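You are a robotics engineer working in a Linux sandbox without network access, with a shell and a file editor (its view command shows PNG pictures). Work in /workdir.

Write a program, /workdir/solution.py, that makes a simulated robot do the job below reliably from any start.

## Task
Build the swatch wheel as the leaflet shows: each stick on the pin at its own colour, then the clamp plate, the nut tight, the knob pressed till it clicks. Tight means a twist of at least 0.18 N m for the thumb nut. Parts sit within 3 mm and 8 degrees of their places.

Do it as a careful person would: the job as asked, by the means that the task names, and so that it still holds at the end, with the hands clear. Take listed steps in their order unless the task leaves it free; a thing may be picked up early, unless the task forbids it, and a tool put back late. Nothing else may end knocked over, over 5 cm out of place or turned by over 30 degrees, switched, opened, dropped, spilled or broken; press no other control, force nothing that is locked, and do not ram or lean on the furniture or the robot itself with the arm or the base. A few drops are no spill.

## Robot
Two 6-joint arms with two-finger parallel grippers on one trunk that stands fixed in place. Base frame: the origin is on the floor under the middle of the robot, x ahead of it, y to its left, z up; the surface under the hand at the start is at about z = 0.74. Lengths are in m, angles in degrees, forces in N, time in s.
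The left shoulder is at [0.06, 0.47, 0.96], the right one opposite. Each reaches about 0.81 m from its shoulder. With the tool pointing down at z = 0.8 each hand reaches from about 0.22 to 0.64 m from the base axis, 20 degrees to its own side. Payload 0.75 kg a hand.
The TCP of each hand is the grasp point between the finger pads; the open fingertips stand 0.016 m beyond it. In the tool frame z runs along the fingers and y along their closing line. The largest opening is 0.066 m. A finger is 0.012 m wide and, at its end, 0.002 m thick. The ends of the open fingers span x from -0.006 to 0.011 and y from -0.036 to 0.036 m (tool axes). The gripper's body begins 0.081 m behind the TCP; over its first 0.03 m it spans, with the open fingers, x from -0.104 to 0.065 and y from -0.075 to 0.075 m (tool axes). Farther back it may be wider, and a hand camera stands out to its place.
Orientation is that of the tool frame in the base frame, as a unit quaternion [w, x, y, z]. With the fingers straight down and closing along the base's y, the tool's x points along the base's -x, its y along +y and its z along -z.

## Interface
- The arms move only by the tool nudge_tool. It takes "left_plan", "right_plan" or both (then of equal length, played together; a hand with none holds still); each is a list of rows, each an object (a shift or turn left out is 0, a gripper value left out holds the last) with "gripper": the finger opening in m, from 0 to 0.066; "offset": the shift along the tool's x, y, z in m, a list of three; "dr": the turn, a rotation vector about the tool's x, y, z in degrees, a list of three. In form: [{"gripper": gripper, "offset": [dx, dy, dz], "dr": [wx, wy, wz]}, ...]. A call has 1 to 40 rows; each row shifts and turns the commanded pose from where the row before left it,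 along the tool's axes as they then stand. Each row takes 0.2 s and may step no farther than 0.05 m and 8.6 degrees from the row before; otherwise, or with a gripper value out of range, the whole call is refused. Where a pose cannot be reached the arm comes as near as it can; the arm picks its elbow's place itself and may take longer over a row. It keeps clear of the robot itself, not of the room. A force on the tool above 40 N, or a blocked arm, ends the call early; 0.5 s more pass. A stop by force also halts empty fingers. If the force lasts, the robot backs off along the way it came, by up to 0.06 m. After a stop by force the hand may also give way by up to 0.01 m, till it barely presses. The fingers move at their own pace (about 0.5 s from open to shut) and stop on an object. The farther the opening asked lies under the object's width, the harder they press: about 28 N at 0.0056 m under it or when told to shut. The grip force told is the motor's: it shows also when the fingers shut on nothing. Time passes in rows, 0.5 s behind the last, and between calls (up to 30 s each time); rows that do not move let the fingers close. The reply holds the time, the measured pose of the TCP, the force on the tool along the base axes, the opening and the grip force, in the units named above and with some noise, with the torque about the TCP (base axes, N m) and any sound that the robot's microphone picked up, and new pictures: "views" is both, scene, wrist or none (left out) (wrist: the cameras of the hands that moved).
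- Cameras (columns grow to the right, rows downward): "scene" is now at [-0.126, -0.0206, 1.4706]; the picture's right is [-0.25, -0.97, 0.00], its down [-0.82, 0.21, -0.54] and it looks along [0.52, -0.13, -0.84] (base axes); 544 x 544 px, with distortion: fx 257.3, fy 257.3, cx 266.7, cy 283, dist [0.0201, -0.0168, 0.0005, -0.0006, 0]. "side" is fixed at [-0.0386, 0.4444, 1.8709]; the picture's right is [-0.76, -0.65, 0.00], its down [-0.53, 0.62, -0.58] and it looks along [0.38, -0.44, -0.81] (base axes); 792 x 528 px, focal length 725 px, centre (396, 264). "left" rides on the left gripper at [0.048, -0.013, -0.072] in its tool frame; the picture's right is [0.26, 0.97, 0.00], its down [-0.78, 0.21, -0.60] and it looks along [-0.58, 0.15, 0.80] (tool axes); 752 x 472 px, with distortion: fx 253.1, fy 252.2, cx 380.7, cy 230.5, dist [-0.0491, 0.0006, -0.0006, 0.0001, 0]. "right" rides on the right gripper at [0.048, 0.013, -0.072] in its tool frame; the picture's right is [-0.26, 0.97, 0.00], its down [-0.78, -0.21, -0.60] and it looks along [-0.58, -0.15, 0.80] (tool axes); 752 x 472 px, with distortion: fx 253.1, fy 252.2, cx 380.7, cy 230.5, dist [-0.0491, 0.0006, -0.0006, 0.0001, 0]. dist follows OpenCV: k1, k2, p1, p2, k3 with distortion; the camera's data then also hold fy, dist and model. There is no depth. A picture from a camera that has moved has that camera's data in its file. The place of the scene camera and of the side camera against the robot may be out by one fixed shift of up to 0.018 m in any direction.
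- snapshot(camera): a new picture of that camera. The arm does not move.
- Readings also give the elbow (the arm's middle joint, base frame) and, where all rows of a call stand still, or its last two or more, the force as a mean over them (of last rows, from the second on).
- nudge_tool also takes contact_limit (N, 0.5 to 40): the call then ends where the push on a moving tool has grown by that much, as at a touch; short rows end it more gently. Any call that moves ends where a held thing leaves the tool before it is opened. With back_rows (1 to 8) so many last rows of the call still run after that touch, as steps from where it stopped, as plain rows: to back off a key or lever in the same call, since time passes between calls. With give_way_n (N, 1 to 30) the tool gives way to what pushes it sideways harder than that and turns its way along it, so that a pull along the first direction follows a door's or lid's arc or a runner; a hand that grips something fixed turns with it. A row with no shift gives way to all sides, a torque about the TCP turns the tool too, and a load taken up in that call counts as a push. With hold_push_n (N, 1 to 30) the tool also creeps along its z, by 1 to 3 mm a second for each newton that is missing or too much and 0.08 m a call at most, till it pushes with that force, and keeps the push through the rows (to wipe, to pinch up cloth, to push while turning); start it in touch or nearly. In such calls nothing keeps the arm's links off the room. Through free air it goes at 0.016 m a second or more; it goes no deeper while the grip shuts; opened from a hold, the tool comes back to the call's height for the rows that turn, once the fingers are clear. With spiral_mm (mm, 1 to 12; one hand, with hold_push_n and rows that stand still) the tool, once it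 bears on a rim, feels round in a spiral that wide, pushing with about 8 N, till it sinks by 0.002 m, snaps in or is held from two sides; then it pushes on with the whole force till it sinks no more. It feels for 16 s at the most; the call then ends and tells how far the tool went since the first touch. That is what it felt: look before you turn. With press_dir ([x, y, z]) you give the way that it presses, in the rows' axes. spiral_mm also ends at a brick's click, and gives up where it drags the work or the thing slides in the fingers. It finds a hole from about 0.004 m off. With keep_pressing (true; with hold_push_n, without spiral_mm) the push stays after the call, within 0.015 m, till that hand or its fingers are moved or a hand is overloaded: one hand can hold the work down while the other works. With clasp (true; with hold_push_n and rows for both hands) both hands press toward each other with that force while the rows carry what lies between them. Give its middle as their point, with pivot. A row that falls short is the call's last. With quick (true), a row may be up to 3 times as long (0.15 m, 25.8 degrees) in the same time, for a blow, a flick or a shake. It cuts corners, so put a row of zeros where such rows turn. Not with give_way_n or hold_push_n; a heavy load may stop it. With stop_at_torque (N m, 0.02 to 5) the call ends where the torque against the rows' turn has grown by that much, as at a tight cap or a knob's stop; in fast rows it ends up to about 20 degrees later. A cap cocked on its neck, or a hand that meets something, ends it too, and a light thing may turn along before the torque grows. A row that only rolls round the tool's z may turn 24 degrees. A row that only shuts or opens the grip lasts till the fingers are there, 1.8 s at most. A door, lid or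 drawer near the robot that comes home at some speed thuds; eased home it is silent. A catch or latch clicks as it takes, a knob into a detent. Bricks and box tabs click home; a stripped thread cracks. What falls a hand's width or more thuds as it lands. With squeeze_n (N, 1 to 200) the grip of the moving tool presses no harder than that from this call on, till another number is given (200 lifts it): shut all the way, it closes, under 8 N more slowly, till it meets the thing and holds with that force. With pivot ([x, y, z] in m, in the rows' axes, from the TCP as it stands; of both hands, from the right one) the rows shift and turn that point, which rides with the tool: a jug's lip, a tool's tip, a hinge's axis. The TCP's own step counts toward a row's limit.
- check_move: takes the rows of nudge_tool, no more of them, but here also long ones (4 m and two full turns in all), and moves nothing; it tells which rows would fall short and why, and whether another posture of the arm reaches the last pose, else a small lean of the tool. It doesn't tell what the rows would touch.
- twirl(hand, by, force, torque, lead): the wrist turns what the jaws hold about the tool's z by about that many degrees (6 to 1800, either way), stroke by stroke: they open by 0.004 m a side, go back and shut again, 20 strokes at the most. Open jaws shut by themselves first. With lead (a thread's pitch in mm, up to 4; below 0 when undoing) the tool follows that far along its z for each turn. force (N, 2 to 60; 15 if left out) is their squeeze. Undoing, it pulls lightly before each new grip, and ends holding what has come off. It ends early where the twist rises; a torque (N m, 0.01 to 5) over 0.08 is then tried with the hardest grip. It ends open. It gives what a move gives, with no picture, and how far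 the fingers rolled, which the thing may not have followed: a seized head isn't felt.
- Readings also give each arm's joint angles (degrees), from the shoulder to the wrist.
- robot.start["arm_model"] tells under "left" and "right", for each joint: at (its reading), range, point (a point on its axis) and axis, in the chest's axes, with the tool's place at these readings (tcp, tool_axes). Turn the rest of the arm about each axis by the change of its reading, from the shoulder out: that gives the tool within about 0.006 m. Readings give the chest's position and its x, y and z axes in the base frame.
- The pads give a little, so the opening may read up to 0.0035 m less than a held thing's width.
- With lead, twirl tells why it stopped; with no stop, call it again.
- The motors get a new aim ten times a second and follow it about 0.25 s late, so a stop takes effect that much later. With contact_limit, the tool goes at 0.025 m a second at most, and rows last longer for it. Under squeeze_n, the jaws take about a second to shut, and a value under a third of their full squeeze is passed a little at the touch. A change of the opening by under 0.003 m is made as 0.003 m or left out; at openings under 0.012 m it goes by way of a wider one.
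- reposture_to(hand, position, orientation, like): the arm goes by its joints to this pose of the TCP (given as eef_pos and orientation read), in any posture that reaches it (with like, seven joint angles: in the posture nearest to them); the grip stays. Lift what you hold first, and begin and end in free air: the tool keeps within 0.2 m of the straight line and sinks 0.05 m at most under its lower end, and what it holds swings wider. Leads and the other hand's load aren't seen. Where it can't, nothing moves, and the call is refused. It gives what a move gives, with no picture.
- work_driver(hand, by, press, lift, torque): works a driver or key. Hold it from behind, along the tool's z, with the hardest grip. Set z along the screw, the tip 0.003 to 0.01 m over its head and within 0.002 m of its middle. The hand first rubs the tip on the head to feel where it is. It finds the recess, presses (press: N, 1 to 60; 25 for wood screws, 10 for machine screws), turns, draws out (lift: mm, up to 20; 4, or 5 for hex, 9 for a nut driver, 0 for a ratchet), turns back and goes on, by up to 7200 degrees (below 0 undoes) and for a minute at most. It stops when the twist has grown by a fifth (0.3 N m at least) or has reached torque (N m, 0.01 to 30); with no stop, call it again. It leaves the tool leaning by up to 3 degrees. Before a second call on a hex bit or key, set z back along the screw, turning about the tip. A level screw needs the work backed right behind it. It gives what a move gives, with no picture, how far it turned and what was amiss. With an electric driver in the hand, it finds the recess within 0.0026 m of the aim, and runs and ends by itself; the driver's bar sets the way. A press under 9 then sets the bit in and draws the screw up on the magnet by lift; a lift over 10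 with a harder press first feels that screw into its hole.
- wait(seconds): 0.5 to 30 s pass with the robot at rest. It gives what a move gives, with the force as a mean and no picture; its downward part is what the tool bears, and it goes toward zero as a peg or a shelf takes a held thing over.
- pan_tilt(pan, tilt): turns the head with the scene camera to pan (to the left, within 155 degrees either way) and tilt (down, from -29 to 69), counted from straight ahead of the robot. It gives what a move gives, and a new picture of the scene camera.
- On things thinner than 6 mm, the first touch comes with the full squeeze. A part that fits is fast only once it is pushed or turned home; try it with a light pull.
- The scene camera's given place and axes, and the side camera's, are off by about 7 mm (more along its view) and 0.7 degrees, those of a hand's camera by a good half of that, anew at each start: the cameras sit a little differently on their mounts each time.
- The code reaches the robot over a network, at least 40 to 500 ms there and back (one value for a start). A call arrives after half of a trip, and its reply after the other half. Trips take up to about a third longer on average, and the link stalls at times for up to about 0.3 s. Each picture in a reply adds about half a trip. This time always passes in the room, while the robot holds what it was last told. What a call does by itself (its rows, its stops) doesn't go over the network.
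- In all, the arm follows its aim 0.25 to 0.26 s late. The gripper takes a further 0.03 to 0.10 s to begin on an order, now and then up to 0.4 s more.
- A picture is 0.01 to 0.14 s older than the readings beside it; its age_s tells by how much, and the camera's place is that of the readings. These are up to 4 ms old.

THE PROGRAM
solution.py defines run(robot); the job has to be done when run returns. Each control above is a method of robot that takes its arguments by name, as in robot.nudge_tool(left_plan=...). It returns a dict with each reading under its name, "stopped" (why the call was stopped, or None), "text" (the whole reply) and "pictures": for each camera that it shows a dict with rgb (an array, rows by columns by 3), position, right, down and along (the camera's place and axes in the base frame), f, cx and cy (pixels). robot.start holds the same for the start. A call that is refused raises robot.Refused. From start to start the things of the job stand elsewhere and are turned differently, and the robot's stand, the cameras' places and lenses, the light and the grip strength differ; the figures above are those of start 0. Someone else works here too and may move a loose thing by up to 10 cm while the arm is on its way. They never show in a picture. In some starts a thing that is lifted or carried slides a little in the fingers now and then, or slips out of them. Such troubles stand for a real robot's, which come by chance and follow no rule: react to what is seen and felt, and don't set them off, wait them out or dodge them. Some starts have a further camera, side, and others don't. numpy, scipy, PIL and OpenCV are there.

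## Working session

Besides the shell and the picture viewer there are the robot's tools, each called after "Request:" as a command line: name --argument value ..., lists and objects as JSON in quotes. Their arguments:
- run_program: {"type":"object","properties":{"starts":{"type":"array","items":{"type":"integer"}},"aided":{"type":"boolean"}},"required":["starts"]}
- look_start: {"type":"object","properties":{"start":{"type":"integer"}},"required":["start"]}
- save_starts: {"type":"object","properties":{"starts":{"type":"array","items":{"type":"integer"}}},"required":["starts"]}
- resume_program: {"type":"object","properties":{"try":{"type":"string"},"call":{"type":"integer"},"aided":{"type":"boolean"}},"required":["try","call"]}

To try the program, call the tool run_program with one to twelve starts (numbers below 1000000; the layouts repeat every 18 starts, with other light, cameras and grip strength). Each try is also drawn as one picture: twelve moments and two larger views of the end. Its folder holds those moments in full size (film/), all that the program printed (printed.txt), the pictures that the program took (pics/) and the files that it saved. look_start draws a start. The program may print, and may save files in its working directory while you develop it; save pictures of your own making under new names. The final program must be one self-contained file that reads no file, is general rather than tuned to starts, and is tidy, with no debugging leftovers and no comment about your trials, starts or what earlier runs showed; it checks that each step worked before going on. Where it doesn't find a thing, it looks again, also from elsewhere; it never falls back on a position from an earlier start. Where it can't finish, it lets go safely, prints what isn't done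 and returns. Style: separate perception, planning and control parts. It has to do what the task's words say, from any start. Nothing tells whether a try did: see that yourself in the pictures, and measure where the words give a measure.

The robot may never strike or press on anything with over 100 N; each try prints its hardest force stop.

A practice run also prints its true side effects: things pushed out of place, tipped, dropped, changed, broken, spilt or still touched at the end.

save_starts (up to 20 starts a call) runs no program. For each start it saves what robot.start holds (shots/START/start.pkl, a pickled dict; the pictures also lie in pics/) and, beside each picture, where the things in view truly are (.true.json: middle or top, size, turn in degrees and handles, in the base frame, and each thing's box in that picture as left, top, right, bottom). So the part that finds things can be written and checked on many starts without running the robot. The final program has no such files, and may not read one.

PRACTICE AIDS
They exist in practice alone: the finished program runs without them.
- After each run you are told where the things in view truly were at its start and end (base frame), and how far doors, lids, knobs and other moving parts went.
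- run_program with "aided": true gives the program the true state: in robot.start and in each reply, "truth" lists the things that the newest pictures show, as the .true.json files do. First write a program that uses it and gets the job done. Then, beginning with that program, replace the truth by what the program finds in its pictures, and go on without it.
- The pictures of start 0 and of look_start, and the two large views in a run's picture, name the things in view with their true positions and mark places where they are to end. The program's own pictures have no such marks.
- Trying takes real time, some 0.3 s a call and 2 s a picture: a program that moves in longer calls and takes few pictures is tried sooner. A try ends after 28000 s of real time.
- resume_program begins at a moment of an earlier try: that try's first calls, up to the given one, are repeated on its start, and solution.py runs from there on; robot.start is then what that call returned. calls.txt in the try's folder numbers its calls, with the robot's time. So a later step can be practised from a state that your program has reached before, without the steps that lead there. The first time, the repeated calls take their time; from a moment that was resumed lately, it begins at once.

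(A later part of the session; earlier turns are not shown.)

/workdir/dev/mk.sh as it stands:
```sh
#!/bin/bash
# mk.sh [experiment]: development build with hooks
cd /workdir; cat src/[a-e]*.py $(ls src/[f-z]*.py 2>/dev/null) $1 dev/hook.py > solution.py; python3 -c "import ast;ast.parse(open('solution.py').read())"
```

```bash
cd /workdir && cat src/c2_wheel.py src/c3_stick.py src/c4_round.py
```

```text
# ---- The wheel -----------------------------------------------------------------------

def wheel_outline(eye):
    """The borders of the coloured sectors, and the hub and rim where they cut across them."""
    floor, tops = [], []
    for middle in np.arange(0, 360, 36):
        arc = middle + np.linspace(-12.5, 12.5, 8)
        for side in (-1, 1):
            angle = middle + side * SECTOR_HALF
            floor.append(level_edges(polar(np.linspace(44, 66, 10) * MM, angle, SECTOR_FLOOR),
                                     polar(side, angle + 90)))
        floor += [round_edge(SECTOR_INNER, SECTOR_FLOOR, -1, arc), round_edge(SECTOR_OUTER, SECTOR_FLOOR, 1, arc)]
        tops += [round_edge(HUB_RADIUS, 0, -1, arc), round_edge(RIM_INNER, 0, 1, arc)]
    floor, tops = joined(floor), joined(tops)

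    def sighted(points, z):
        return (points + (eye - points) * ((z - points[:, 2]) / (eye[2] - points[:, 2]))[:, None])[:, :2]

    over, under = norm(sighted(floor[0], 0)), sighted(tops[0], SECTOR_FLOOR)
    off_middle = np.abs((np.degrees(np.arctan2(under[:, 1], under[:, 0])) + 18) % 36 - 18)
    on_colour = (norm(under) > SECTOR_INNER + MM) & (norm(under) < SECTOR_OUTER - MM) & (off_middle < SECTOR_HALF - 1.5)
    return joined([floor[:, (over > HUB_RADIUS + MM) & (over < RIM_INNER - MM)], tops[:, on_colour]])


def wheel_guesses(view, near, span, yaws, count=3):
    """The likeliest poses of the wheel about a place, from its ring of colours."""
    step = 3 * MM
    cells = int(SECTOR_OUTER / step)
    points, colours, seen = view.plan(near + UP * SECTOR_FLOOR, span + cells * step, step)
    picture = hue_and_light(colours)
    picture = (picture - np.float32([0, 0, 0, 0.3])) * seen[..., None]
    palette = hue_and_light(PALETTE)
    palette -= palette.mean(0)
    x, y = np.mgrid[-cells:cells + 1, -cells:cells + 1] * step
    ring = (np.abs(np.hypot(x, y) - 54 * MM) < 12 * MM)[..., None]
    scores = []
    for yaw in yaws:
        sector = np.round((yaw - np.degrees(np.arctan2(y, x))) / 36).astype(int) % 10
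        scores.append(cv2.matchTemplate(picture, palette[sector] * ring, cv2.TM_CCORR))
    scores = np.array(scores)
    return [flat(points[row + cells, column + cells] - UP * SECTOR_FLOOR, yaws[scores[:, row, column].argmax()])
            for row, column in peaks_of(scores.max(0), count, 3)]


def stick_solid(t):
    """A stick's shaft and nail as convex solids."""
    def box(x0, x1, width, height):
        return apply(t, [(x, y, z) for x in (x0, x1) for y in (-width / 2, width / 2) for z in (0, height)])
    return [box(STICK_END, NAIL_START, STICK_WIDTH, STICK_THICKNESS), box(NAIL_START, NAIL_TIP, NAIL_WIDTH, 6 * MM)]


def drum_solid(t, radius, bottom, top):
    return apply(t, np.vstack([polar(radius, np.arange(0, 360, 20), z) for z in (bottom, top)]))


def wheel_load(t, fitted):
    """What hides parts of the wheel, given the names of the things on it."""
    solids = [stick_solid(t @ seat(name))[0] for name in fitted if name in COLOURS]
    if Plate.name in fitted:
        solids += Plate.solids(t @ shift(z=PLATE_SEAT)) + [drum_solid(t, NUT_RADIUS, PLATE_HEIGHT, POST_HEIGHT)]
    return solids


def fit_wheel(view, guess, fitted, tilt):
    """The rim's wall can pass for the sectors' border, so a poor fit is also tried nearer and farther."""
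    def refined(t, reaches=(3, 2, 2)):
        return fit_outline(view.behind(*wheel_load(t, fitted)), view.white, 12, wheel_outline, t,
                           [0.01, 0.01, 0.015, tilt, tilt, 8], reaches, guess)

    fit = refined(refined(guess, (8, 6, 4)).pose)
    if 0.4 < fit.support < 0.87:
        ray = apply(fit.pose, UP * SECTOR_FLOOR) - view.eye
        other = max((refined(displaced(fit.pose, ray * lift / ray[2])) for lift in (-6 * MM, 6 * MM)),
                    key=lambda fit: fit.support)
        return other if other.support > fit.support + 0.02 else fit
    return fit


def rough_wheel(view, guess, fitted):
    """A better guess for a wheel that is close to the camera, where a small error is many pixels."""
    scale = view.focal[0] / norm(guess[:3, 3] - view.eye)
    reaches = [max(int(scale * reach * MM), 6) for reach in (14, 11, 8, 5)]
    return fit_outline(view.behind(*wheel_load(guess, fitted)), view.white, 25, wheel_outline, guess,
                       [0.015, 0.015, 0.015, 2, 2, 3], reaches).pose


def find_wheel(view, expected, fitted, tilt, known):
    """The wheel at or about a pose, or None; tilt is how far from level it may seem to be.

    Glare and shade may hide much of its outline, so less of it will do where it is known to stand.
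    """
    def by_colours(span, swing):
        yaws = heading(expected[:3, 0]) + np.arange(-swing, swing + 1, 4)
        for lift in (0, -8 * MM, 8 * MM):
            yield wheel_guesses(view, np.r_[expected[:2, 3], HUB_HEIGHT + lift], span, yaws)

    def guess_groups():
        if known:
            yield [expected]
            yield from by_colours(0.02, 12)
            yield [rough_wheel(view, expected, fitted)]
        yield from by_colours(0.13, 180)

    best, most = None, 0.55
    for index, guesses in enumerate(guess_groups()):
        for guess in guesses:
            fit = fit_wheel(view, guess, fitted, tilt)
            move, rotation = difference(fit.pose, expected)
            stayed = known and norm(move) < 8 * MM and abs(rotation[2]) < 4
            merit = fit.support - 15 * max(abs(fit.pose[2, 3] - HUB_HEIGHT) - 5 * MM, 0)
            merit += 0.15 * (stayed and norm(move) < 3 * MM)
            sound = merit > most and tilt_of(fit.pose) < 12 and fit.count >= 40
            if sound and (stayed or sectors_match(view, fit.pose, fitted)):
                best, most = fit, merit + 0.02
            if most > 0.85:
                return best
        if index and most > 0.74:
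            break
    return best


def sectors_match(view, t, fitted):
    """Whether the colours lie as the pose has them; the outline alone also fits a sector further on."""
    clear, palette = view.behind(*wheel_load(t, fitted)), hue_and_light(PALETTE)
    patch = polar(np.linspace(50, 64, 5)[:, None] * MM, np.linspace(-12, 12, 9), SECTOR_FLOOR).reshape(-1, 3)
    misses = np.zeros(10)
    for index in range(10):
        points = apply(t @ turn(z=-36 * index), patch)
        seen = clear.sees(points)
        if seen.sum() >= 5:
            misses += np.roll(norm(palette - np.median(hue_and_light(view.colours(points))[seen], 0)), -index)
    return misses.argmin() == 0


# ---- The sticks ----------------------------------------------------------------------

def shaft_outline(eye, count=24):
    """The white shaft's sides and end, the nail's root, and the hole's rim where its wall does not show."""
    top, half, across = STICK_THICKNESS, STICK_WIDTH / 2, np.linspace(-4, 4, 8)
    end = top / 2 if eye[0] < STICK_END else top
    root = np.stack(np.broadcast_arrays(NAIL_START + 0.05 * across ** 2 * MM, across * MM, top), 1)
    edges = [straight_edge((STICK_END, -4 * MM, end), (STICK_END, 4 * MM, end), (1, 0, 0), 8),
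             level_edges(root, polar(-1, -6 * across)),
             round_edge(STICK_HOLE, top, 1, heading(eye) + np.linspace(-95, 95, 12))]
    for side in (-1, 1):
        z = top / 2 if side * eye[1] > half else top
        edges.append(straight_edge((STICK_END + MM, side * half, z), (NAIL_START - 2 * MM, side * half, z),
                                   (0, -side, 0), count))
    return joined(edges)


def stick_outline(eye):
    """The shaft and the almond of the nail."""
    x, y = np.array([(58, 66, 72, 75, 77.5, 79.2, 80.4, 81.3), (8.7, 8.3, 6.8, 5.5, 4.1, 3.0, 1.8, 0.6)]) * MM
    almond = np.stack(np.broadcast_arrays(np.r_[x, x[::-1]], np.r_[y, -y[::-1]], STICK_THICKNESS), 1)
    return joined([shaft_outline(eye, 10), level_edges(almond, unit(np.cross(np.gradient(almond, axis=0), UP)))])


def nail_is(view, t, colour, slack=0.0):
    """Whether no other colour suits the nail better, by more than slack, judged against the white of the shaft.

    The nail may show glare, and where the shaft is too bright for the camera, the light is stronger than it seems.
    """
    def patch(x0, x1, percent):
        points = apply(t, [(x, y, 4 * MM) for x in np.linspace(x0, x1, 8) for y in (-3.5 * MM, 0, 3.5 * MM)])
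        seen = view.sees(points)
        return np.percentile(view.colours(points)[seen], percent, 0) + 1 if seen.sum() >= 6 else None

    nail, shaft = patch(NAIL_START + 5 * MM, NAIL_TIP - 9 * MM, 30), patch(20 * MM, NAIL_START - 4 * MM, 50)
    if nail is None or shaft is None:
        return False
    whites = [shaft] + [np.maximum(shaft, LIT_WHITE)] * bool((shaft > 0.97 * view.brightest).any())
    misses = np.inf
    for white, glare in product(whites, (0, 20, 40)):
        looks = hue_and_light(np.minimum(white * (PALETTE + glare), WHITE * view.brightest) / shaft)
        misses = np.minimum(misses, norm(looks - hue_and_light(WHITE * nail / shaft)) + glare / 1000)
    return misses[list(COLOURS).index(colour)] <= min(0.3, misses.min() + slack)


def stick_guesses(view, colour, near, span, count=6):
    """The likeliest poses about a place: a patch of the colour with a white strip leading away from it."""
    points, colours, seen = view.plan(near + UP * STICK_THICKNESS, span + 0.07, 1.5 * MM)
    likeness = np.exp(-(norm(hue_and_light(colours) - hue_and_light(np.array(COLOURS[colour]))) / 0.3) ** 2) * seen
    nail_middle, yaws, guesses = 65 * MM, np.arange(0, 360, 3), []
    strip = polar(np.linspace(20, 66, 12) * MM, yaws[:, None] + 180)
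    for row, column in peaks_of(cv2.GaussianBlur(likeness, (0, 0), 3.0), 30, 4):
        for slide in polar(np.array([0, 3, 3, 3, 3]) * MM, np.array([0, 0, 90, 180, 270])):
            middle = points[row, column] + slide
            lines = [middle + strip + polar(aside * MM, yaws[:, None] + 90) for aside in (-9, -3, 3, 9)]
            left, left_in, right_in, right = (view.sample(view.white, view.project(line)) for line in lines)
            ridge = np.minimum(left_in, right_in) / (np.maximum(left, right) + 20)
            score = (np.clip(ridge - 0.9, 0, 0.4) * view.sees(lines[1])).mean(1)
            yaw = yaws[score.argmax()]
            place = middle - polar(nail_middle, yaw) - UP * STICK_THICKNESS
            if norm(place - near) < span + 0.01:
                guesses.append((score.max() * likeness[row, column] ** 0.3, flat(place, yaw)))
    return [guess for score, guess in sorted(guesses, key=lambda pair: -pair[0])[:count] if score > 0.03]


class Stick:
    width, opening, contrast = STICK_WIDTH, 0.026, 0.02
    solids, outline = staticmethod(stick_solid), staticmethod(stick_outline)

    def __init__(self, colour):
        self.name = colour

    def __str__(self):
        return f"{self.name} stick"

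    def find(self, view, near, span):
        """The stick with its hole within span of a place, or None."""
        best = None
        for guess in stick_guesses(view, self.name, near, span):
            fit = fit_outline(view, view.white, 12, shaft_outline, guess, [0.008, 0.005, 0.008, 1.5, 1.5, 6],
                              (8, 6, 4, 3, 2))
            whole = view.sees(apply(fit.pose, [(0, 0, 0), (NAIL_START + 0.01, 0, 0)])).all()
            good = whole and fit.count >= 25 and fit.support > (best.support if best else 0.7)
            if good and nail_is(view, fit.pose, self.name):
                best = fit
                if best.support > 0.85:
                    break
        return best

    @staticmethod
    def channel(view):
        return view.hues * np.float32([1, 1, 1, 3])

    def refit(self, view, guess, doubt=(0.004, 0.001, 0.0012, 1, 1.5, 1.5)):
        """The stick near a pose that is fairly well known, against whatever background."""
        return fit_outline(view, self.channel(view), self.contrast, self.outline, guess, doubt, (6, 4, 3, 2, 2))


SURE = 5.0      # a lead in merit that settles which of two poses is the true one


def stick_at_seat(view, wheel, stick):
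    """A stick's pose if it perches on its pin's tip, and the lead that lying down on the pin has; or None."""
    def best_fit(t, play):
        doubt = (play, play, MM / 2, 1, 0.5, 3)
        return max((stick.refit(view, t @ turn(z=yaw), doubt) for yaw in (0, -3.5, 3.5)), key=lambda fit: fit.merit)

    place, rim = wheel @ seat(stick.name), shift(RIM_OUTER - PIN_CIRCLE)
    perch = place @ rim @ turn(y=np.degrees(np.arcsin(PIN_HEIGHT / rim[0, 3]))) @ inverse(rim)
    level, perched = best_fit(place, MM), best_fit(perch, 2 * MM)
    lead, fit = level.merit - perched.merit, max(level, perched, key=lambda fit: fit.merit)
    if fit.count < 28 or fit.merit < 12 or not nail_is(view, fit.pose, stick.name, 0.1):
        return None
    move, rotation = difference(level.pose, place)
    return perched.pose, lead if norm(move[:2]) < 3 * MM and norm(rotation) < 6.5 else min(lead, 0.0)


# ---- The plate, the nut and the knob -------------------------------------------------

def ring_mean(image, inner, outer):
    """The mean over a ring about each cell; the radii are counted in cells."""
    radius = np.hypot(*np.mgrid[-int(outer):int(outer) + 1, -int(outer):int(outer) + 1])
    kernel = ((radius >= inner) & (radius <= outer)).astype(np.float32)
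    return cv2.filter2D(image, -1, kernel / kernel.sum(), borderType=cv2.BORDER_REPLICATE)


def bore_score(colours, radius):
    """How much each cell of a millimetre plan looks like a dark hole in an even disc, and that disc's colour."""
    light = np.log(colours.max(2) + 10)
    face = ring_mean(light, 5.5, radius - 2)
    spread = np.sqrt(np.maximum(ring_mean(light ** 2, 5.5, radius - 2) - face ** 2, 0))
    return np.minimum(face - ring_mean(light, 0, 2), 1.0) - 3 * spread, ring_mean(colours, 5.5, radius - 2)


def warmth(colours):
    return (colours[..., 0] - colours[..., 2]) / (colours[..., 0] + colours[..., 2] + 20)


def is_magenta(colours):
    red, green, blue = np.moveaxis(colours, -1, 0)
    return (red > 1.9 * green + 10) & (blue > 1.25 * green) & (red > 1.25 * blue)


class RoundPart:
    """What the three have in common. Each is sought in the level plane at its height sighted, and
    tried at each of its yaws. Of its outline the share likeness has to show where it lies loose, and
    the share support on the post; there it may lean by about play. The fingertips may go down to its
    height grip_floor."""

    opening, likeness, play = 0.05, 0.6, 1

    def __str__(self):
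        return self.name

    @staticmethod
    def channel(view):
        return view.hues

    def find(self, view, near, span):
        """The part, standing upright within span of a place, or None."""
        points, colours, seen = view.plan(near + UP * self.sighted, span + 0.025, MM)
        score = self.score(colours) * seen * (norm((points - near)[..., :2]) < span)
        best = None
        for row, column in peaks_of((score * (score > 0.15)).astype(np.float32), 4, 8):
            ray = points[row, column] - view.eye
            for lift in (0, -5 * MM, 5 * MM, -10 * MM):
                guess = flat(points[row, column] + ray * lift / ray[2] - UP * self.sighted)
                fit = self.refit(view, guess, (0.005, 0.005, 0.005, 1.5, 1.5, 10))
                level = abs(fit.pose[2, 3] - near[2]) < 0.02
                if level and fit.count >= 20 and fit.support > (best.support if best else self.likeness):
                    best = fit
                if best and best.support > 0.85:
                    return best
        return best

    def refit(self, view, guess, doubt=(0.002, 0.002, 0.002, 2, 2, 10)):
        channel = self.channel(view)
        fits = [fit_outline(view, channel, self.contrast, self.outline, guess @ turn(z=yaw), doubt, (6, 4, 3, 2, 2))
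                for yaw in self.yaws]
        return max(fits, key=lambda fit: fit.merit)


class Plate(RoundPart):
    name, height, sighted, yaws = "clamp plate", PLATE_HEIGHT, PLATE_HEIGHT, (0,)
    contrast, support, width, grip_floor = 0.025, 0.45, 2 * BOSS_RADIUS, PLATE_THICKNESS

    @staticmethod
    def solids(t):
        return [drum_solid(t, PLATE_RADIUS, PLATE_THICKNESS / 2, PLATE_THICKNESS),
                drum_solid(t, BOSS_RADIUS, 0, PLATE_HEIGHT)]

    @staticmethod
    def channel(view):
        yellowness = np.log((view.rgb[..., 1] + 15) / (view.rgb[..., 2] + 15))
        return np.dstack([view.hues, 0.2 * yellowness])

    @staticmethod
    def score(colours):
        score, face = bore_score(colours, BOSS_RADIUS / MM)
        return score * np.clip(warmth(face) / 0.25, 0, 1)

    @staticmethod
    def outline(eye):
        return joined([round_edge(PLATE_RADIUS, PLATE_THICKNESS, 1, np.arange(0, 360, 6)),
                       round_edge(BOSS_RADIUS, PLATE_HEIGHT, 1, np.arange(0, 360, 15)),
                       round_edge(BORE, PLATE_HEIGHT, 1, np.arange(0, 360, 15))])


class Nut(RoundPart):
    name, height, sighted, yaws = "thumb nut", NUT_HEIGHT, NUT_HEIGHT, (0, 10, 20)
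    contrast, support, width, grip_floor = 0.015, 0.62, 2 * NUT_RADIUS, 0.0

    @staticmethod
    def solids(t):
        return [drum_solid(t, NUT_RADIUS + MM, 0, NUT_HEIGHT)]

    @staticmethod
    def score(colours):
        score, face = bore_score(colours, NUT_RADIUS / MM)
        return score * np.clip((0.35 - warmth(face)) / 0.1, 0, 1)

    @staticmethod
    def outline(eye):
        flats = [level_edges(polar(NUT_RADIUS, angle) + polar(np.array([-2.2, 0, 2.2]) * MM, angle + 90, NUT_HEIGHT),
                             polar(1, angle)) for angle in range(0, 360, 30)]
        return joined(flats + [round_edge(BORE, NUT_HEIGHT, 1, np.arange(0, 360, 20))])


class Knob(RoundPart):
    name, height, sighted, yaws = "gem knob", KNOB_HEIGHT, KNOB_GIRDLE, (0, 15, 30)
    contrast, support, width, grip_floor = 0.02, 0.55, 2 * KNOB_RADIUS, 6 * MM
    likeness, play = 0.72, 7

    @staticmethod
    def solids(t):
        return [drum_solid(t, KNOB_RADIUS + MM, 0, KNOB_HEIGHT)]

    @staticmethod
    def channel(view):
        return view.hues * np.float32([1, 1, 1, 4])

    @staticmethod
    def score(colours):
        magenta = is_magenta(colours).astype(np.float32)
        return ring_mean(magenta, 0, 10) - 2 * ring_mean(magenta, 16, 20)

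    @staticmethod
    def outline(eye):
        """The silhouette of the eight-sided stem and gem, and the edges between the facets of its crown."""
        rings = polar(KNOB_RINGS[:, :1], np.arange(0, 360, 45), KNOB_RINGS[:, 1:])
        edges = [silhouette([np.vstack(rings[:2]), np.vstack(rings[1:])], eye, 1.5 * MM)]
        girdle, top = rings[-2:]
        normals = unit(np.cross(np.roll(girdle, -1, 0) - girdle, top - girdle))
        shown = (normals * unit(eye - girdle)).sum(1) > 0.25
        for k in np.nonzero(shown)[0]:
            edges.append(straight_edge(top[k], top[(k + 1) % 8], normals[k] * [1, 1, 0], 4)[:, 1:-1])
            if shown[k - 1]:
                edges.append(straight_edge(top[k], girdle[k], normals[k] - normals[k - 1], 6)[:, 1:-1])
        return joined(edges)

    def refit(self, view, guess, *doubt):
        """Edges alone are also found on the nut and the wheel, so the colour has to be right."""
        fit = super().refit(view, guess, *doubt)
        face = apply(fit.pose, polar(np.array([[3], [6], [9]]) * MM, np.arange(0, 360, 30), KNOB_GIRDLE))
        return fit if is_magenta(view.colours(face)).mean() > 0.4 else Fit(fit.pose, 0.0, 0, -np.inf)


def height_on_post(view, wheel, part, heights):
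    """How far over the hub a round part is seen to sit on the post, about one of some heights; or None."""
    doubt = (MM / 2, MM / 2, 0.004, part.play, part.play, 10)
    fit = max((part.refit(view, wheel @ shift(z=height), doubt) for height in heights), key=lambda fit: fit.merit)
    place = inverse(wheel) @ fit.pose
    on_post = norm(place[:2, 3]) < 2 * MM and tilt_of(place) < 4 + 2 * part.play
    return place[2, 3] if on_post and fit.count >= 20 and fit.support > part.support else None


# ---- A part in the hand ---------------------------------------------------------------

def slip_cost(slide, sink, pitch):
    """The merit that it takes to believe in a slip."""
    return 1.5 * np.sqrt((slide / (3 * MM)) ** 2 + (sink / (2 * MM)) ** 2 + (pitch / 6) ** 2)


def slip_guesses(view, part, tool, hold):
    """Of all ways to slide and tip between the pads, those that lay a part's outline on the strongest edges."""
    edges = part.outline(apply(inverse(tool @ hold), view.eye))
    across = view.lay_out(tool @ hold, edges)[2]
    channel = cv2.GaussianBlur(part.channel(view), (0, 0), 0.7)
    moves = np.array([(slide, 0, sink) for slide in np.arange(-7, 7.1, 0.5) for sink in range(-4, 8)]) * MM
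    guesses = []
    for pitch in np.arange(-24, 24.1, 1.5):
        tipped = GRIP @ turn(y=pitch) @ inverse(GRIP) @ hold
        points = apply(tool, apply(tipped, edges[0]) + moves[:, None])
        pixels = view.project(points)
        strength = norm(view.sample(channel, pixels + across) - view.sample(channel, pixels - across))
        merits = (merit_of(strength, part.contrast) * view.sees(points)).sum(1)
        merits -= slip_cost(moves[:, 0], moves[:, 2], pitch)
        guesses.append((merits.max(), tool @ shift(*moves[merits.argmax()]) @ tipped))
    return [guess for _, guess in sorted(guesses, key=lambda pair: -pair[0])[:3]]


def tipped_fit(view, stick, tool, hold):
    """A held stick after a touch, which tips it about the pads but hardly shifts it."""
    pivot = np.array([(inverse(hold) @ GRIP)[0, 3], 0, STICK_THICKNESS / 2])

    def outline(eye):
        return stick.outline(eye + pivot) - [[pivot], [0 * pivot], [0 * pivot]]

    doubt, channel = (0.7 * MM, 0.5 * MM, 0.25 * MM, 1, 3, 1), stick.channel(view)
    fits = {pitch: fit_outline(view, channel, stick.contrast, outline, tool @ hold @ shift(*pivot) @ turn(y=pitch),
                               doubt, (6, 4, 3, 2, 2)) for pitch in (0, 4, 8, 12, -4)}
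    best = fits[max(fits, key=lambda pitch: fits[pitch].merit - abs(pitch) / 4)]
    return best._replace(pose=best.pose @ shift(*-pivot))


def held_pose(view, part, tool, hold, touched=False):
    """A part's pose in the tool frame, sought about its last one; or None. A round part keeps its yaw."""
    def unturned(t):
        return t if isinstance(part, Stick) else t @ turn(z=-heading((inverse(tool @ hold) @ t)[:3, 0]))

    def worth(fit):
        slip = inverse(tool @ GRIP) @ unturned(fit.pose) @ inverse(hold) @ GRIP
        return fit.merit - slip_cost(slip[0, 3], slip[2, 3], rotvec(slip)[1])

    first = part.refit(view, tool @ hold)
    others = [part.refit(view, guess) for guess in slip_guesses(view, part, tool, inverse(tool) @ first.pose)]
    best = max([first] + others, key=worth)
    if touched and isinstance(part, Stick):
        tipped = tipped_fit(view, part, tool, hold)
        best = tipped if tipped.merit > best.merit - 2 * SURE else best
    return inverse(tool) @ unturned(best.pose) if best.count >= 14 and best.support > 0.55 else None
```

```bash
cd /workdir && cat src/d_kinematics.py; cat dev/hook.py
```

```text
# ======================================================================================
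# Planning: what an arm can reach, and how
# ======================================================================================

class Kinematics:
    """Waist, shoulder, elbow, forearm roll, wrist pitch and wrist roll of one arm."""

    JOINTS = [0, 1, 3, 4, 5, 6]
    GRIPPER_MIDDLE, GRIPPER_RADIUS = (0.014, 0, -0.115), 0.092
    BODY_EDGE = (0.151, 0.881)      # x and z of the body's upper front edge

    def __init__(self, start, side):
        model = start["arm_model"][side]
        chest = pose(np.array(start["chest axes"]).T, start["chest position"])
        self.home = np.array(model["at"])[self.JOINTS]
        self.range = np.array(model["range"])[self.JOINTS]
        self.points = apply(chest, model["point"])[self.JOINTS]
        self.axes = unit(np.array(model["axis"])[self.JOINTS] @ chest[:3, :3].T)
        self.tool = chest @ pose(Rotation.from_matrix(np.array(model["tool_axes"]).T).as_matrix(), model["tcp"])
        self.shoulder = self.points[1]

    def _chain(self, q):
        rotations = Rotation.from_rotvec(self.axes * (q - self.home)[:, None], degrees=True).as_matrix()
        t, axes, points = np.eye(4), [], []
        for axis, point, rotation in zip(self.axes, self.points, rotations):
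            axes.append(t[:3, :3] @ axis)
            points.append(apply(t, point))
            t = t @ pose(rotation, point - rotation @ point)
        t = t @ self.tool
        return t, np.hstack([np.cross(axes, t[:3, 3] - np.array(points)), axes]).T

    def forward(self, q):
        return self._chain(q)[0]

    def solve(self, target, seed):
        """The joint angles nearest to seed that give the pose, or None."""
        q = np.array(seed, float)
        for _ in range(30):
            t, jacobian = self._chain(q)
            move, rotation = difference(target, t)
            error = np.r_[move, np.radians(rotation)]
            if np.abs(error).max() < 1e-6:
                return q
            step = np.degrees(np.linalg.solve(jacobian.T @ jacobian + 1e-6 * np.eye(6), jacobian.T @ error))
            q += step * min(1.0, 25.0 / np.abs(step).max())
        return None

    def posture(self, target):
        """The elbow-up posture for a pose, or None."""
        waist = self.bearing(target[:3, 3] - 0.2 * target[:3, 2]) - self.bearing(self.points[5])
        seed = np.array([self.home[0] + waist * np.sign(self.axes[0, 2]), 35.0, 75.0, 0.0, 70.0, 0.0])
        seed[5] = rotvec(inverse(self.forward(seed)) @ target)[2] * np.sign(self.axes[5] @ self.tool[:3, 2])
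        q = self.solve(target, seed)
        if q is not None:
            q[5] = wrap(q[5])
        return q

    def bearing(self, point):
        return heading(point - self.shoulder)

    def room(self, target):
        """How far the posture for a pose stays inside the joints' useful ranges; the wrist's roll needs least.

        Two millimetres between the gripper and the robot's own body count as a degree.
        """
        q = self.posture(target)
        if q is None:
            return -90.0
        low = np.maximum(self.range[:, 0], [-175, -30, 27, -75, 16, -175])
        high = np.minimum(self.range[:, 1], [175, 70, 135, 75, 126, 175])
        clearance = norm(np.maximum(apply(target, self.GRIPPER_MIDDLE)[::2] - self.BODY_EDGE, 0)) - self.GRIPPER_RADIUS
        return float(min((np.minimum(q - low, high - q) * [1, 1, 1, 1, 1, 4]).min(), clearance / (2 * MM)))


def fingers_down(position, yaw):
    """A tool pose with its x axis, the camera's side, toward yaw."""
    return flat(position, yaw) @ turn(x=180)


def leaning(t, toward, lean):
    """The pose tipped about its origin, so that the fingertips swing toward a heading."""
    return displaced(t, 0, polar(lean, toward - 90))


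TRAVEL_HEIGHT = TABLE + 0.135
HOVER = 0.04
AMPLE = 7.0             # with so many degrees of room in its joints, an arm needs no better posture
BENCH = 0.31            # at this x the wheel is clear of the robot and the boards, and both hands reach it upright
SHORT_WAY = 0.011       # the wheel is not drawn by less than this
STICK_GRIP = 23 * MM    # from a stick's hole to where it is held
STROKE = 300            # how far the wrist turns the nut with one grip
# Where a hole is tried, one place after another, about where its peg is thought to be.
SEEKING = polar(np.array([0, 0, 0, 0.9, 0.9, 0.9, 0.9, 0.9, 0.9, 1.7, 1.7, 1.7, 1.7]) * MM, 137.5 * np.arange(13))
PAD = shift(-4 * MM, 0, -16 * MM)       # from the middle of the fingertips' ends to the TCP
NUT_HOLD = shift(z=0.016) @ turn(x=180)     # the nut in the tool frame, while it is turned


def headroom(arm, t):
    """The room that the joints have at a pose and above it."""
    return -1.0 if t is None else min(arm.room(t), arm.room(raised(t, HOVER)))


def first_good(candidates, room, enough=AMPLE):
    """The first candidate with enough room; else the one with clearly the most, or None if none has any."""
    best, most = None, 0.0
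    for candidate in candidates:
        value = room(candidate)
        if value >= enough:
            return candidate
        if value > most:
            best, most = candidate, value + 0.5
    return best


def roomiest(arm, candidates, enough=AMPLE):
    return first_good(candidates, lambda t: headroom(arm, t), enough)


def overhead(arm, t):
    """The pose lifted to the travel height, and drawn in as far as that needs."""
    lifted = raised(t, max(TRAVEL_HEIGHT - t[2, 3], 0))
    inward = polar(-1, arm.kin.bearing(t[:3, 3]))
    drawn = [displaced(lifted, inward * distance) for distance in (0, 0.015, 0.03, 0.05)]
    return max(drawn, key=lambda t: min(round(arm.room(t) / 3), 5))


def parking(arm):
    return fingers_down([0.35, 0.46 * arm.sign, TRAVEL_HEIGHT + 0.02], 180)


def viewpoint(arm, spot, distance, swivel=0.0):
    """A tool pose from which the camera sees a spot clear of the fingers."""
    bearing = arm.kin.bearing(spot)
    sight = arm.mount[:3, 3] + distance * unit(np.array([-0.2, 0.05 * arm.sign, 1.0]))
    poses = (leaning(fingers_down(spot, bearing + 180 + swivel), bearing, lean) @ shift(*-sight)
             for lean in (0, 8, 16, 24, 32, 40, -10, -20))
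    return roomiest(arm, (raised(t, max(TRAVEL_HEIGHT - t[2, 3], 0)) for t in poses), 5)


def search_spots(near):
    """Places all over the table's reachable part, the nearest first."""
    spots = [np.array([x, y, BOARD]) for x in (0.26, 0.38, 0.5, 0.61) for y in np.arange(-0.5, 0.51, 0.2)]
    return sorted(spots, key=lambda spot: norm(spot - near))


def supply_spots(part):
    """Where the search for a part begins: the sticks are laid out in front of the round parts."""
    return [np.array([0.485 if isinstance(part, Stick) else 0.6, y, BOARD + 4 * MM]) for y in (-0.24, -0.4, 0.18, 0.34)]


def stick_grip(stick, lean=0.0, twist=0.0):
    """Across the shaft, with the camera over the hole and the fingertips a little under the underside."""
    return stick @ shift(STICK_GRIP, 0, -2.5 * MM) @ turn(z=twist) @ turn(y=180 + lean) @ PAD


def round_grip(part, place, toward, lean, swivel=0.0):
    """From above with the part's axis through the TCP, the fingertips swung toward a heading."""
    middle = place + UP * (part.grip_floor + 7 * MM)
    depth = 16 * MM - (4.5 * MM - 9 * MM * np.sin(np.radians(lean))) / np.cos(np.radians(lean))
    return leaning(fingers_down(middle, toward + 180 + swivel), toward, lean) @ shift(z=-depth)


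def grips_for(arm, part, t):
    """The ways in which an arm can take a part that lies at a pose, the handiest first."""
    if isinstance(part, Stick):
        stick = flat(t[:3, 3], heading(t[:3, 0])) if tilt_of(t) < 6 else t
        grips = [roomiest(arm, (stick_grip(stick, lean, twist) for twist in (0, 3, -3, 6, -6, 8, -8)))
                 for lean in (0, 3, -3, 6, -6, 9, -9, 12, 15, 18, 21, 24)]
    else:
        bearing = arm.kin.bearing(t[:3, 3])
        grips = [roomiest(arm, (round_grip(part, t[:3, 3], bearing, lean) for lean in range(0, 40, 3)))]
    rooms = [headroom(arm, grip) for grip in grips]
    return [grip for grip, room in zip(grips, rooms) if room > 0 and room >= min(4, max(rooms))]


def grip_for(arm, part, t, wheel):
    """The handiest grip that also leaves room to thread the part onto the wheel; None if it cannot be taken."""
    grips = grips_for(arm, part, t)
    best = first_good(grips, lambda grip: room_to_thread(arm, wheel, part, expected_hold(part, grip, t)))
    return grips[0] if grips and best is None else best


def expected_hold(part, grip, t):
    """A part's pose in the tool frame once the closing fingers have lined it up."""
    hold = inverse(grip) @ t
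    if isinstance(part, Stick):
        along = hold[:3, 0]
        hold = pose(rot([0, np.degrees(np.arctan2(-along[2], along[0])), 0]), hold[:3, 3])
    hold[1, 3] = 0.0
    return hold


def drag_goal(wheel, place):
    """From between the boards the wheel is first drawn nearly straight back; a turn allows for the arm's give."""
    (move, (_, _, yaw)), back = difference(place, wheel), wheel[0, 3] - place[0, 3]
    aside = np.clip(move[1], -back / 4, back / 4) if back > 0.06 else move[1]
    return displaced(wheel, [-back, aside, 0], UP * (yaw + np.clip(yaw, -3, 3)) * (back < 0.15))


def post_grip(arm, wheel, height, goal):
    """Across the post so that a finger pushes it toward the goal, as nearly as the reach allows."""
    middle = wheel[:3, 3] + UP * height
    bearing = arm.kin.bearing(middle)
    aside = (heading(goal[:3, 3] - middle) - bearing) % 180 - 90
    ways = [(bearing + share * aside, lean) for share in (1, 0.75, 0.5, 0) for lean in range(0, 45, 4)]
    return roomiest(arm, (leaning(fingers_down(middle, toward + 180), toward, lean) @ shift(-3.5 * MM)
                          for toward, lean in ways + [(bearing, lean) for lean in (48, 52, 56)]), 5)


def rim_grip(arm, wheel):
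    """Straight down across the rim, between the places of two sticks."""
    middles = apply(wheel, polar((RIM_INNER + RIM_OUTER) / 2, np.arange(18, 360, 36), -5.5 * MM))
    return roomiest(arm, (fingers_down(middle, heading(middle - wheel[:3, 3]) + 90 * arm.sign) @ PAD
                          for middle in sorted(middles, key=lambda middle: norm(middle - arm.kin.shoulder))))


def wheel_grip(arm, wheel, goal, fitted):
    """The grip for moving the wheel to a goal, and the width there. The post would slip in a mere turn."""
    if norm((goal - wheel)[:2, 3]) < SHORT_WAY:
        return rim_grip(arm, wheel), RIM_OUTER - RIM_INNER
    if Nut.name in fitted:
        return post_grip(arm, wheel, NUT_SEAT + 0.017, goal), Nut.width
    if Plate.name in fitted:
        return post_grip(arm, wheel, 0.031, goal), Plate.width
    return post_grip(arm, wheel, 0.027, goal), 2 * POST_RADIUS


def drag_route(arm, wheel, goal):
    """The tool poses that take the gripped wheel toward a goal, as far as they can be reached."""
    (move, rotation), grip, route = difference(goal, wheel), inverse(wheel) @ arm.pose, []
    for share in np.linspace(0, 1, int(max(norm(move) / 0.012, norm(rotation) / 4)) + 2)[1:]:
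        t = displaced(wheel, share * move * [1, 1, 0], share * rotation) @ grip
        if arm.room(t) < 2 and len(route) > 2:
            break
        route.append(t)
    return route


def upright_holds(arm, place, hold):
    """Tool poses that hold a part upright at a place, the handiest first."""
    yaw = arm.kin.bearing(place) + 180 - heading(inverse(hold)[:3, 0])
    return [flat(place, yaw + swivel) @ inverse(hold) for swivel in (0, 25, -25, 50, -50, 80, -80, 110, -110)]


def threading_pose(arm, wheel, part, hold):
    """The tool pose that holds a part on the tip of its pin or post, or None."""
    if isinstance(part, Stick):
        return roomiest(arm, [wheel @ seat(part.name) @ shift(z=PIN_HEIGHT) @ inverse(hold)])
    return roomiest(arm, upright_holds(arm, wheel[:3, 3] + UP * POST_HEIGHT, hold))


def room_to_thread(arm, wheel, part, hold):
    return headroom(arm, threading_pose(arm, wheel, part, hold))


def turning_grip(arm, wheel, height):
    """Straight down about the nut at a height, with the wrist wound back for a stroke."""
    return flat(wheel[:3, 3] + UP * height, arm.kin.bearing(wheel[:3, 3]) + 180 + STROKE / 2) @ inverse(NUT_HOLD)


def pressing_pose(arm, wheel):
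    """With the shut fingertips on the knob's top."""
    top = wheel[:3, 3] + UP * (KNOB_SEAT + KNOB_HEIGHT)
    return fingers_down(top, arm.kin.bearing(top) + 180) @ PAD


def room_for(tasks, wheel):
    """The least room that the arms have for threading; a task is an arm, a part, and the holds to choose from."""
    least = AMPLE
    for arm, part, holds in tasks:
        most = -1.0
        for hold in holds:
            most = max(most, room_to_thread(arm, wheel, part, hold))
            if most >= least:
                break
        least = min(least, most)
        if least <= 0:
            break
    return least


def bench_place(tasks, wheel):
    """A pose for the wheel, other than the one it has, that suits the tasks; None if there is none."""
    ways = sorted(product((0, 20), (0, 12, -12, 28, -28, 55, -55), (0, 8, -8, 16, -16, 24, -24)),
                  key=lambda way: np.abs(way).sum())
    places = [flat([BENCH + x * MM, y * MM, wheel[2, 3]], heading(wheel[:3, 0]) + yaw) for x, y, yaw in ways]
    places = [place for place, (_, _, yaw) in zip(places, ways) if yaw or norm((place - wheel)[:2, 3]) > SHORT_WAY]
    return first_good(places, lambda place: room_for(tasks, place))


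# ---- development hooks
import pickle,time
np.set_printoptions(precision=4, suppress=True, linewidth=200)
FIRST=globals().get('FIRST',0); START={}
LOG=[]; TRUTH={}; JOB=[]; DEPTH=[0]
_call=Arm.call
def _logged(self,name,**kw):
    r=_call(self,name,**kw)
    keep={k:v for k,v in r.items() if k!='pictures'}
    for t in r.get('truth',[]): TRUTH[t['name']]=t
    j=JOB[0] if JOB else None
    LOG.append(dict(n=FIRST+len(LOG)+1,S=None if LOG else START,name=name,side=self.side,kw=kw,r=keep,pose=self.pose,reading=self.reading,mount=self.mount,gain=self.gain,gap=self.gap,skew=self.skew.copy(),q=self.q,hold=self.hold,held=self.held and self.held.name,
        wheel=j and j.wheel,fitted=j and list(j.fitted),state=j and pickle.dumps(_state(j))))
    if name!='snapshot':
        qa=self.kin.solve(self.aim,self.q); h=self.side
        extra=[l for l in r['text'].split('\n') if not l.startswith(('clock','left_','right_','chest','head pan','left joints','right joints','truth'))]
        print('  [%d %.0f] %s %s'%(FIRST+len(LOG),r['clock'],h[0],name[:6] if name!='nudge_tool' else len(kw.get(h+'_plan',[]))),np.round(self.pose[:3,3]*1e3,1),'e',None if qa is None or name=='reposture_to' else np.round(qa-self.q,1),'q',np.round(self.q).astype(int),'F',r[h+'_force'],'g %.1f %.0f tw %.2f'%(self.gap*1e3,self.squeeze,self.twist),*extra)
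    else: print('  [%d] picture'%(FIRST+len(LOG)))
    return r
Arm.call=_logged
def _state(j):
    return dict(arms=[{k:(v.name if k=='held' and v else v) for k,v in vars(a).items() if k not in('robot','kin')} for a in j.arms],working=j.working and j.working.side,seen=j.wheel_known,
        wheel=j.wheel,fitted=j.fitted,lying={p.name:t for p,t in j.lying.items()},hints={p.name:t for p,t in j.hints.items()})
def restore(j,blob):
    s=pickle.loads(blob); P={p.name:p for p in PARTS}; A={a.side:a for a in j.arms}
    for a,d in zip(j.arms,s['arms']): vars(a).update(d); a.held=P.get(a.held)
    j.working=A.get(s['working']); j.wheel_known=s['seen']; j.wheel=s['wheel']; j.fitted=s['fitted']; j.lying={P[n]:t for n,t in s['lying'].items()}; j.hints={P[n]:t for n,t in s['hints'].items()}
def resumed(robot):
    import base64,zlib
    blob,S=pickle.loads(zlib.decompress(base64.b64decode(BLOB))); START.update(S)
    j=Job.__new__(Job); j.robot=robot; j.arms=[Arm.__new__(Arm) for _ in range(2)]
    for a,s in zip(j.arms,('left','right')): a.robot=robot; a.side=s; a.kin=Kinematics(S,s)
    j.tight=j.clicked=False
    for a in j.arms: a.heard_click=False
    restore(j,blob); JOB[:]=[j]; return j
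def truth(arm,*names):
    r=arm.call('snapshot',camera=arm.side)
    for t in r.get('truth',[]):
        if any(n in t['name'] for n in names): print('      TRUE',t['name'],t['centre'],'yaw',t['yaw'],'tilt',t['tilt'],t.get('foot_top_z'))
def show(t): return '%s tilt(%.1f %.1f) yaw %.1f'%(np.round(t[:3,3]*1e3,1),*np.degrees(t[:2,2]),heading(t[:3,0]))
def showfit(f): return None if f is None else '%s s%.2f n%d'%(show(f.pose),f.support,f.count)
def _fmt(x):
    if isinstance(x,Fit): return showfit(x)
    if isinstance(x,tuple): return ' '.join(_fmt(y) for y in x)
    if isinstance(x,np.ndarray): return show(x) if x.shape==(4,4) else str(np.round(x*1e3,1))
    return getattr(x,'name',getattr(x,'side',None)) or (str(x) if isinstance(x,(bool,np.bool_,str,float,type(None))) else '')
def _trace(owner,name,entry=False):
    f=owner[name] if isinstance(owner,dict) else getattr(owner,name,None)
    if f is None: return
    def g(*a,**k):
        tag=' '.join(filter(None,[name]+[_fmt(x) for x in a if not isinstance(x,(float,)) and not(isinstance(x,np.ndarray) and x.ndim==2)]))
        if entry: print('#',tag)
        r=f(*a,**k)
        if not entry and (r is not None or name!='find'): print('   ',tag,'->',_fmt(r))
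        return r
    if isinstance(owner,dict): owner[name]=g
    else: setattr(owner,name,g)
for n in('find_wheel','held_pose','stick_at_seat'): _trace(globals(),n)
for c in(Stick,RoundPart): _trace(c,'find')
for n in('offset',): _trace(Job,n)
_trace(globals(),'height_on_post')
for n in('align_arms','fit_stick','move_wheel','locate_wheel','take','thread','press_with_fingertips','inspect_sticks','recover','set_down','put_on_post','tighten_nut','fit_knob','press_knob','reach_for_nut','run_nut_down','draw_nut_tight','start_knob'): _trace(Job,n,True)
_al=Arm.align
def _align(self,*a): _al(self,*a); print('    aligned',self.side,np.round(self.offset*1e3,1),np.round(self.skew,1))
Arm.align=_align
_init=Job.__init__
def _jinit(self,robot): _init(self,robot); JOB[:]=[self]; START.update({k:robot.start[k] for k in('arm_model','chest axes','chest position')})
Job.__init__=_jinit
_run=run
def run(robot):
    try: _run(robot)
    finally:
        pickle.dump(LOG,open('log.pkl','wb')); print('cpu %.0f'%time.process_time()); print(' \n'*700)
```

```bash
cd /workdir && dev/mk.sh && wc -l solution.py && cp -r src src_036
```

```text
2152 solution.py
```

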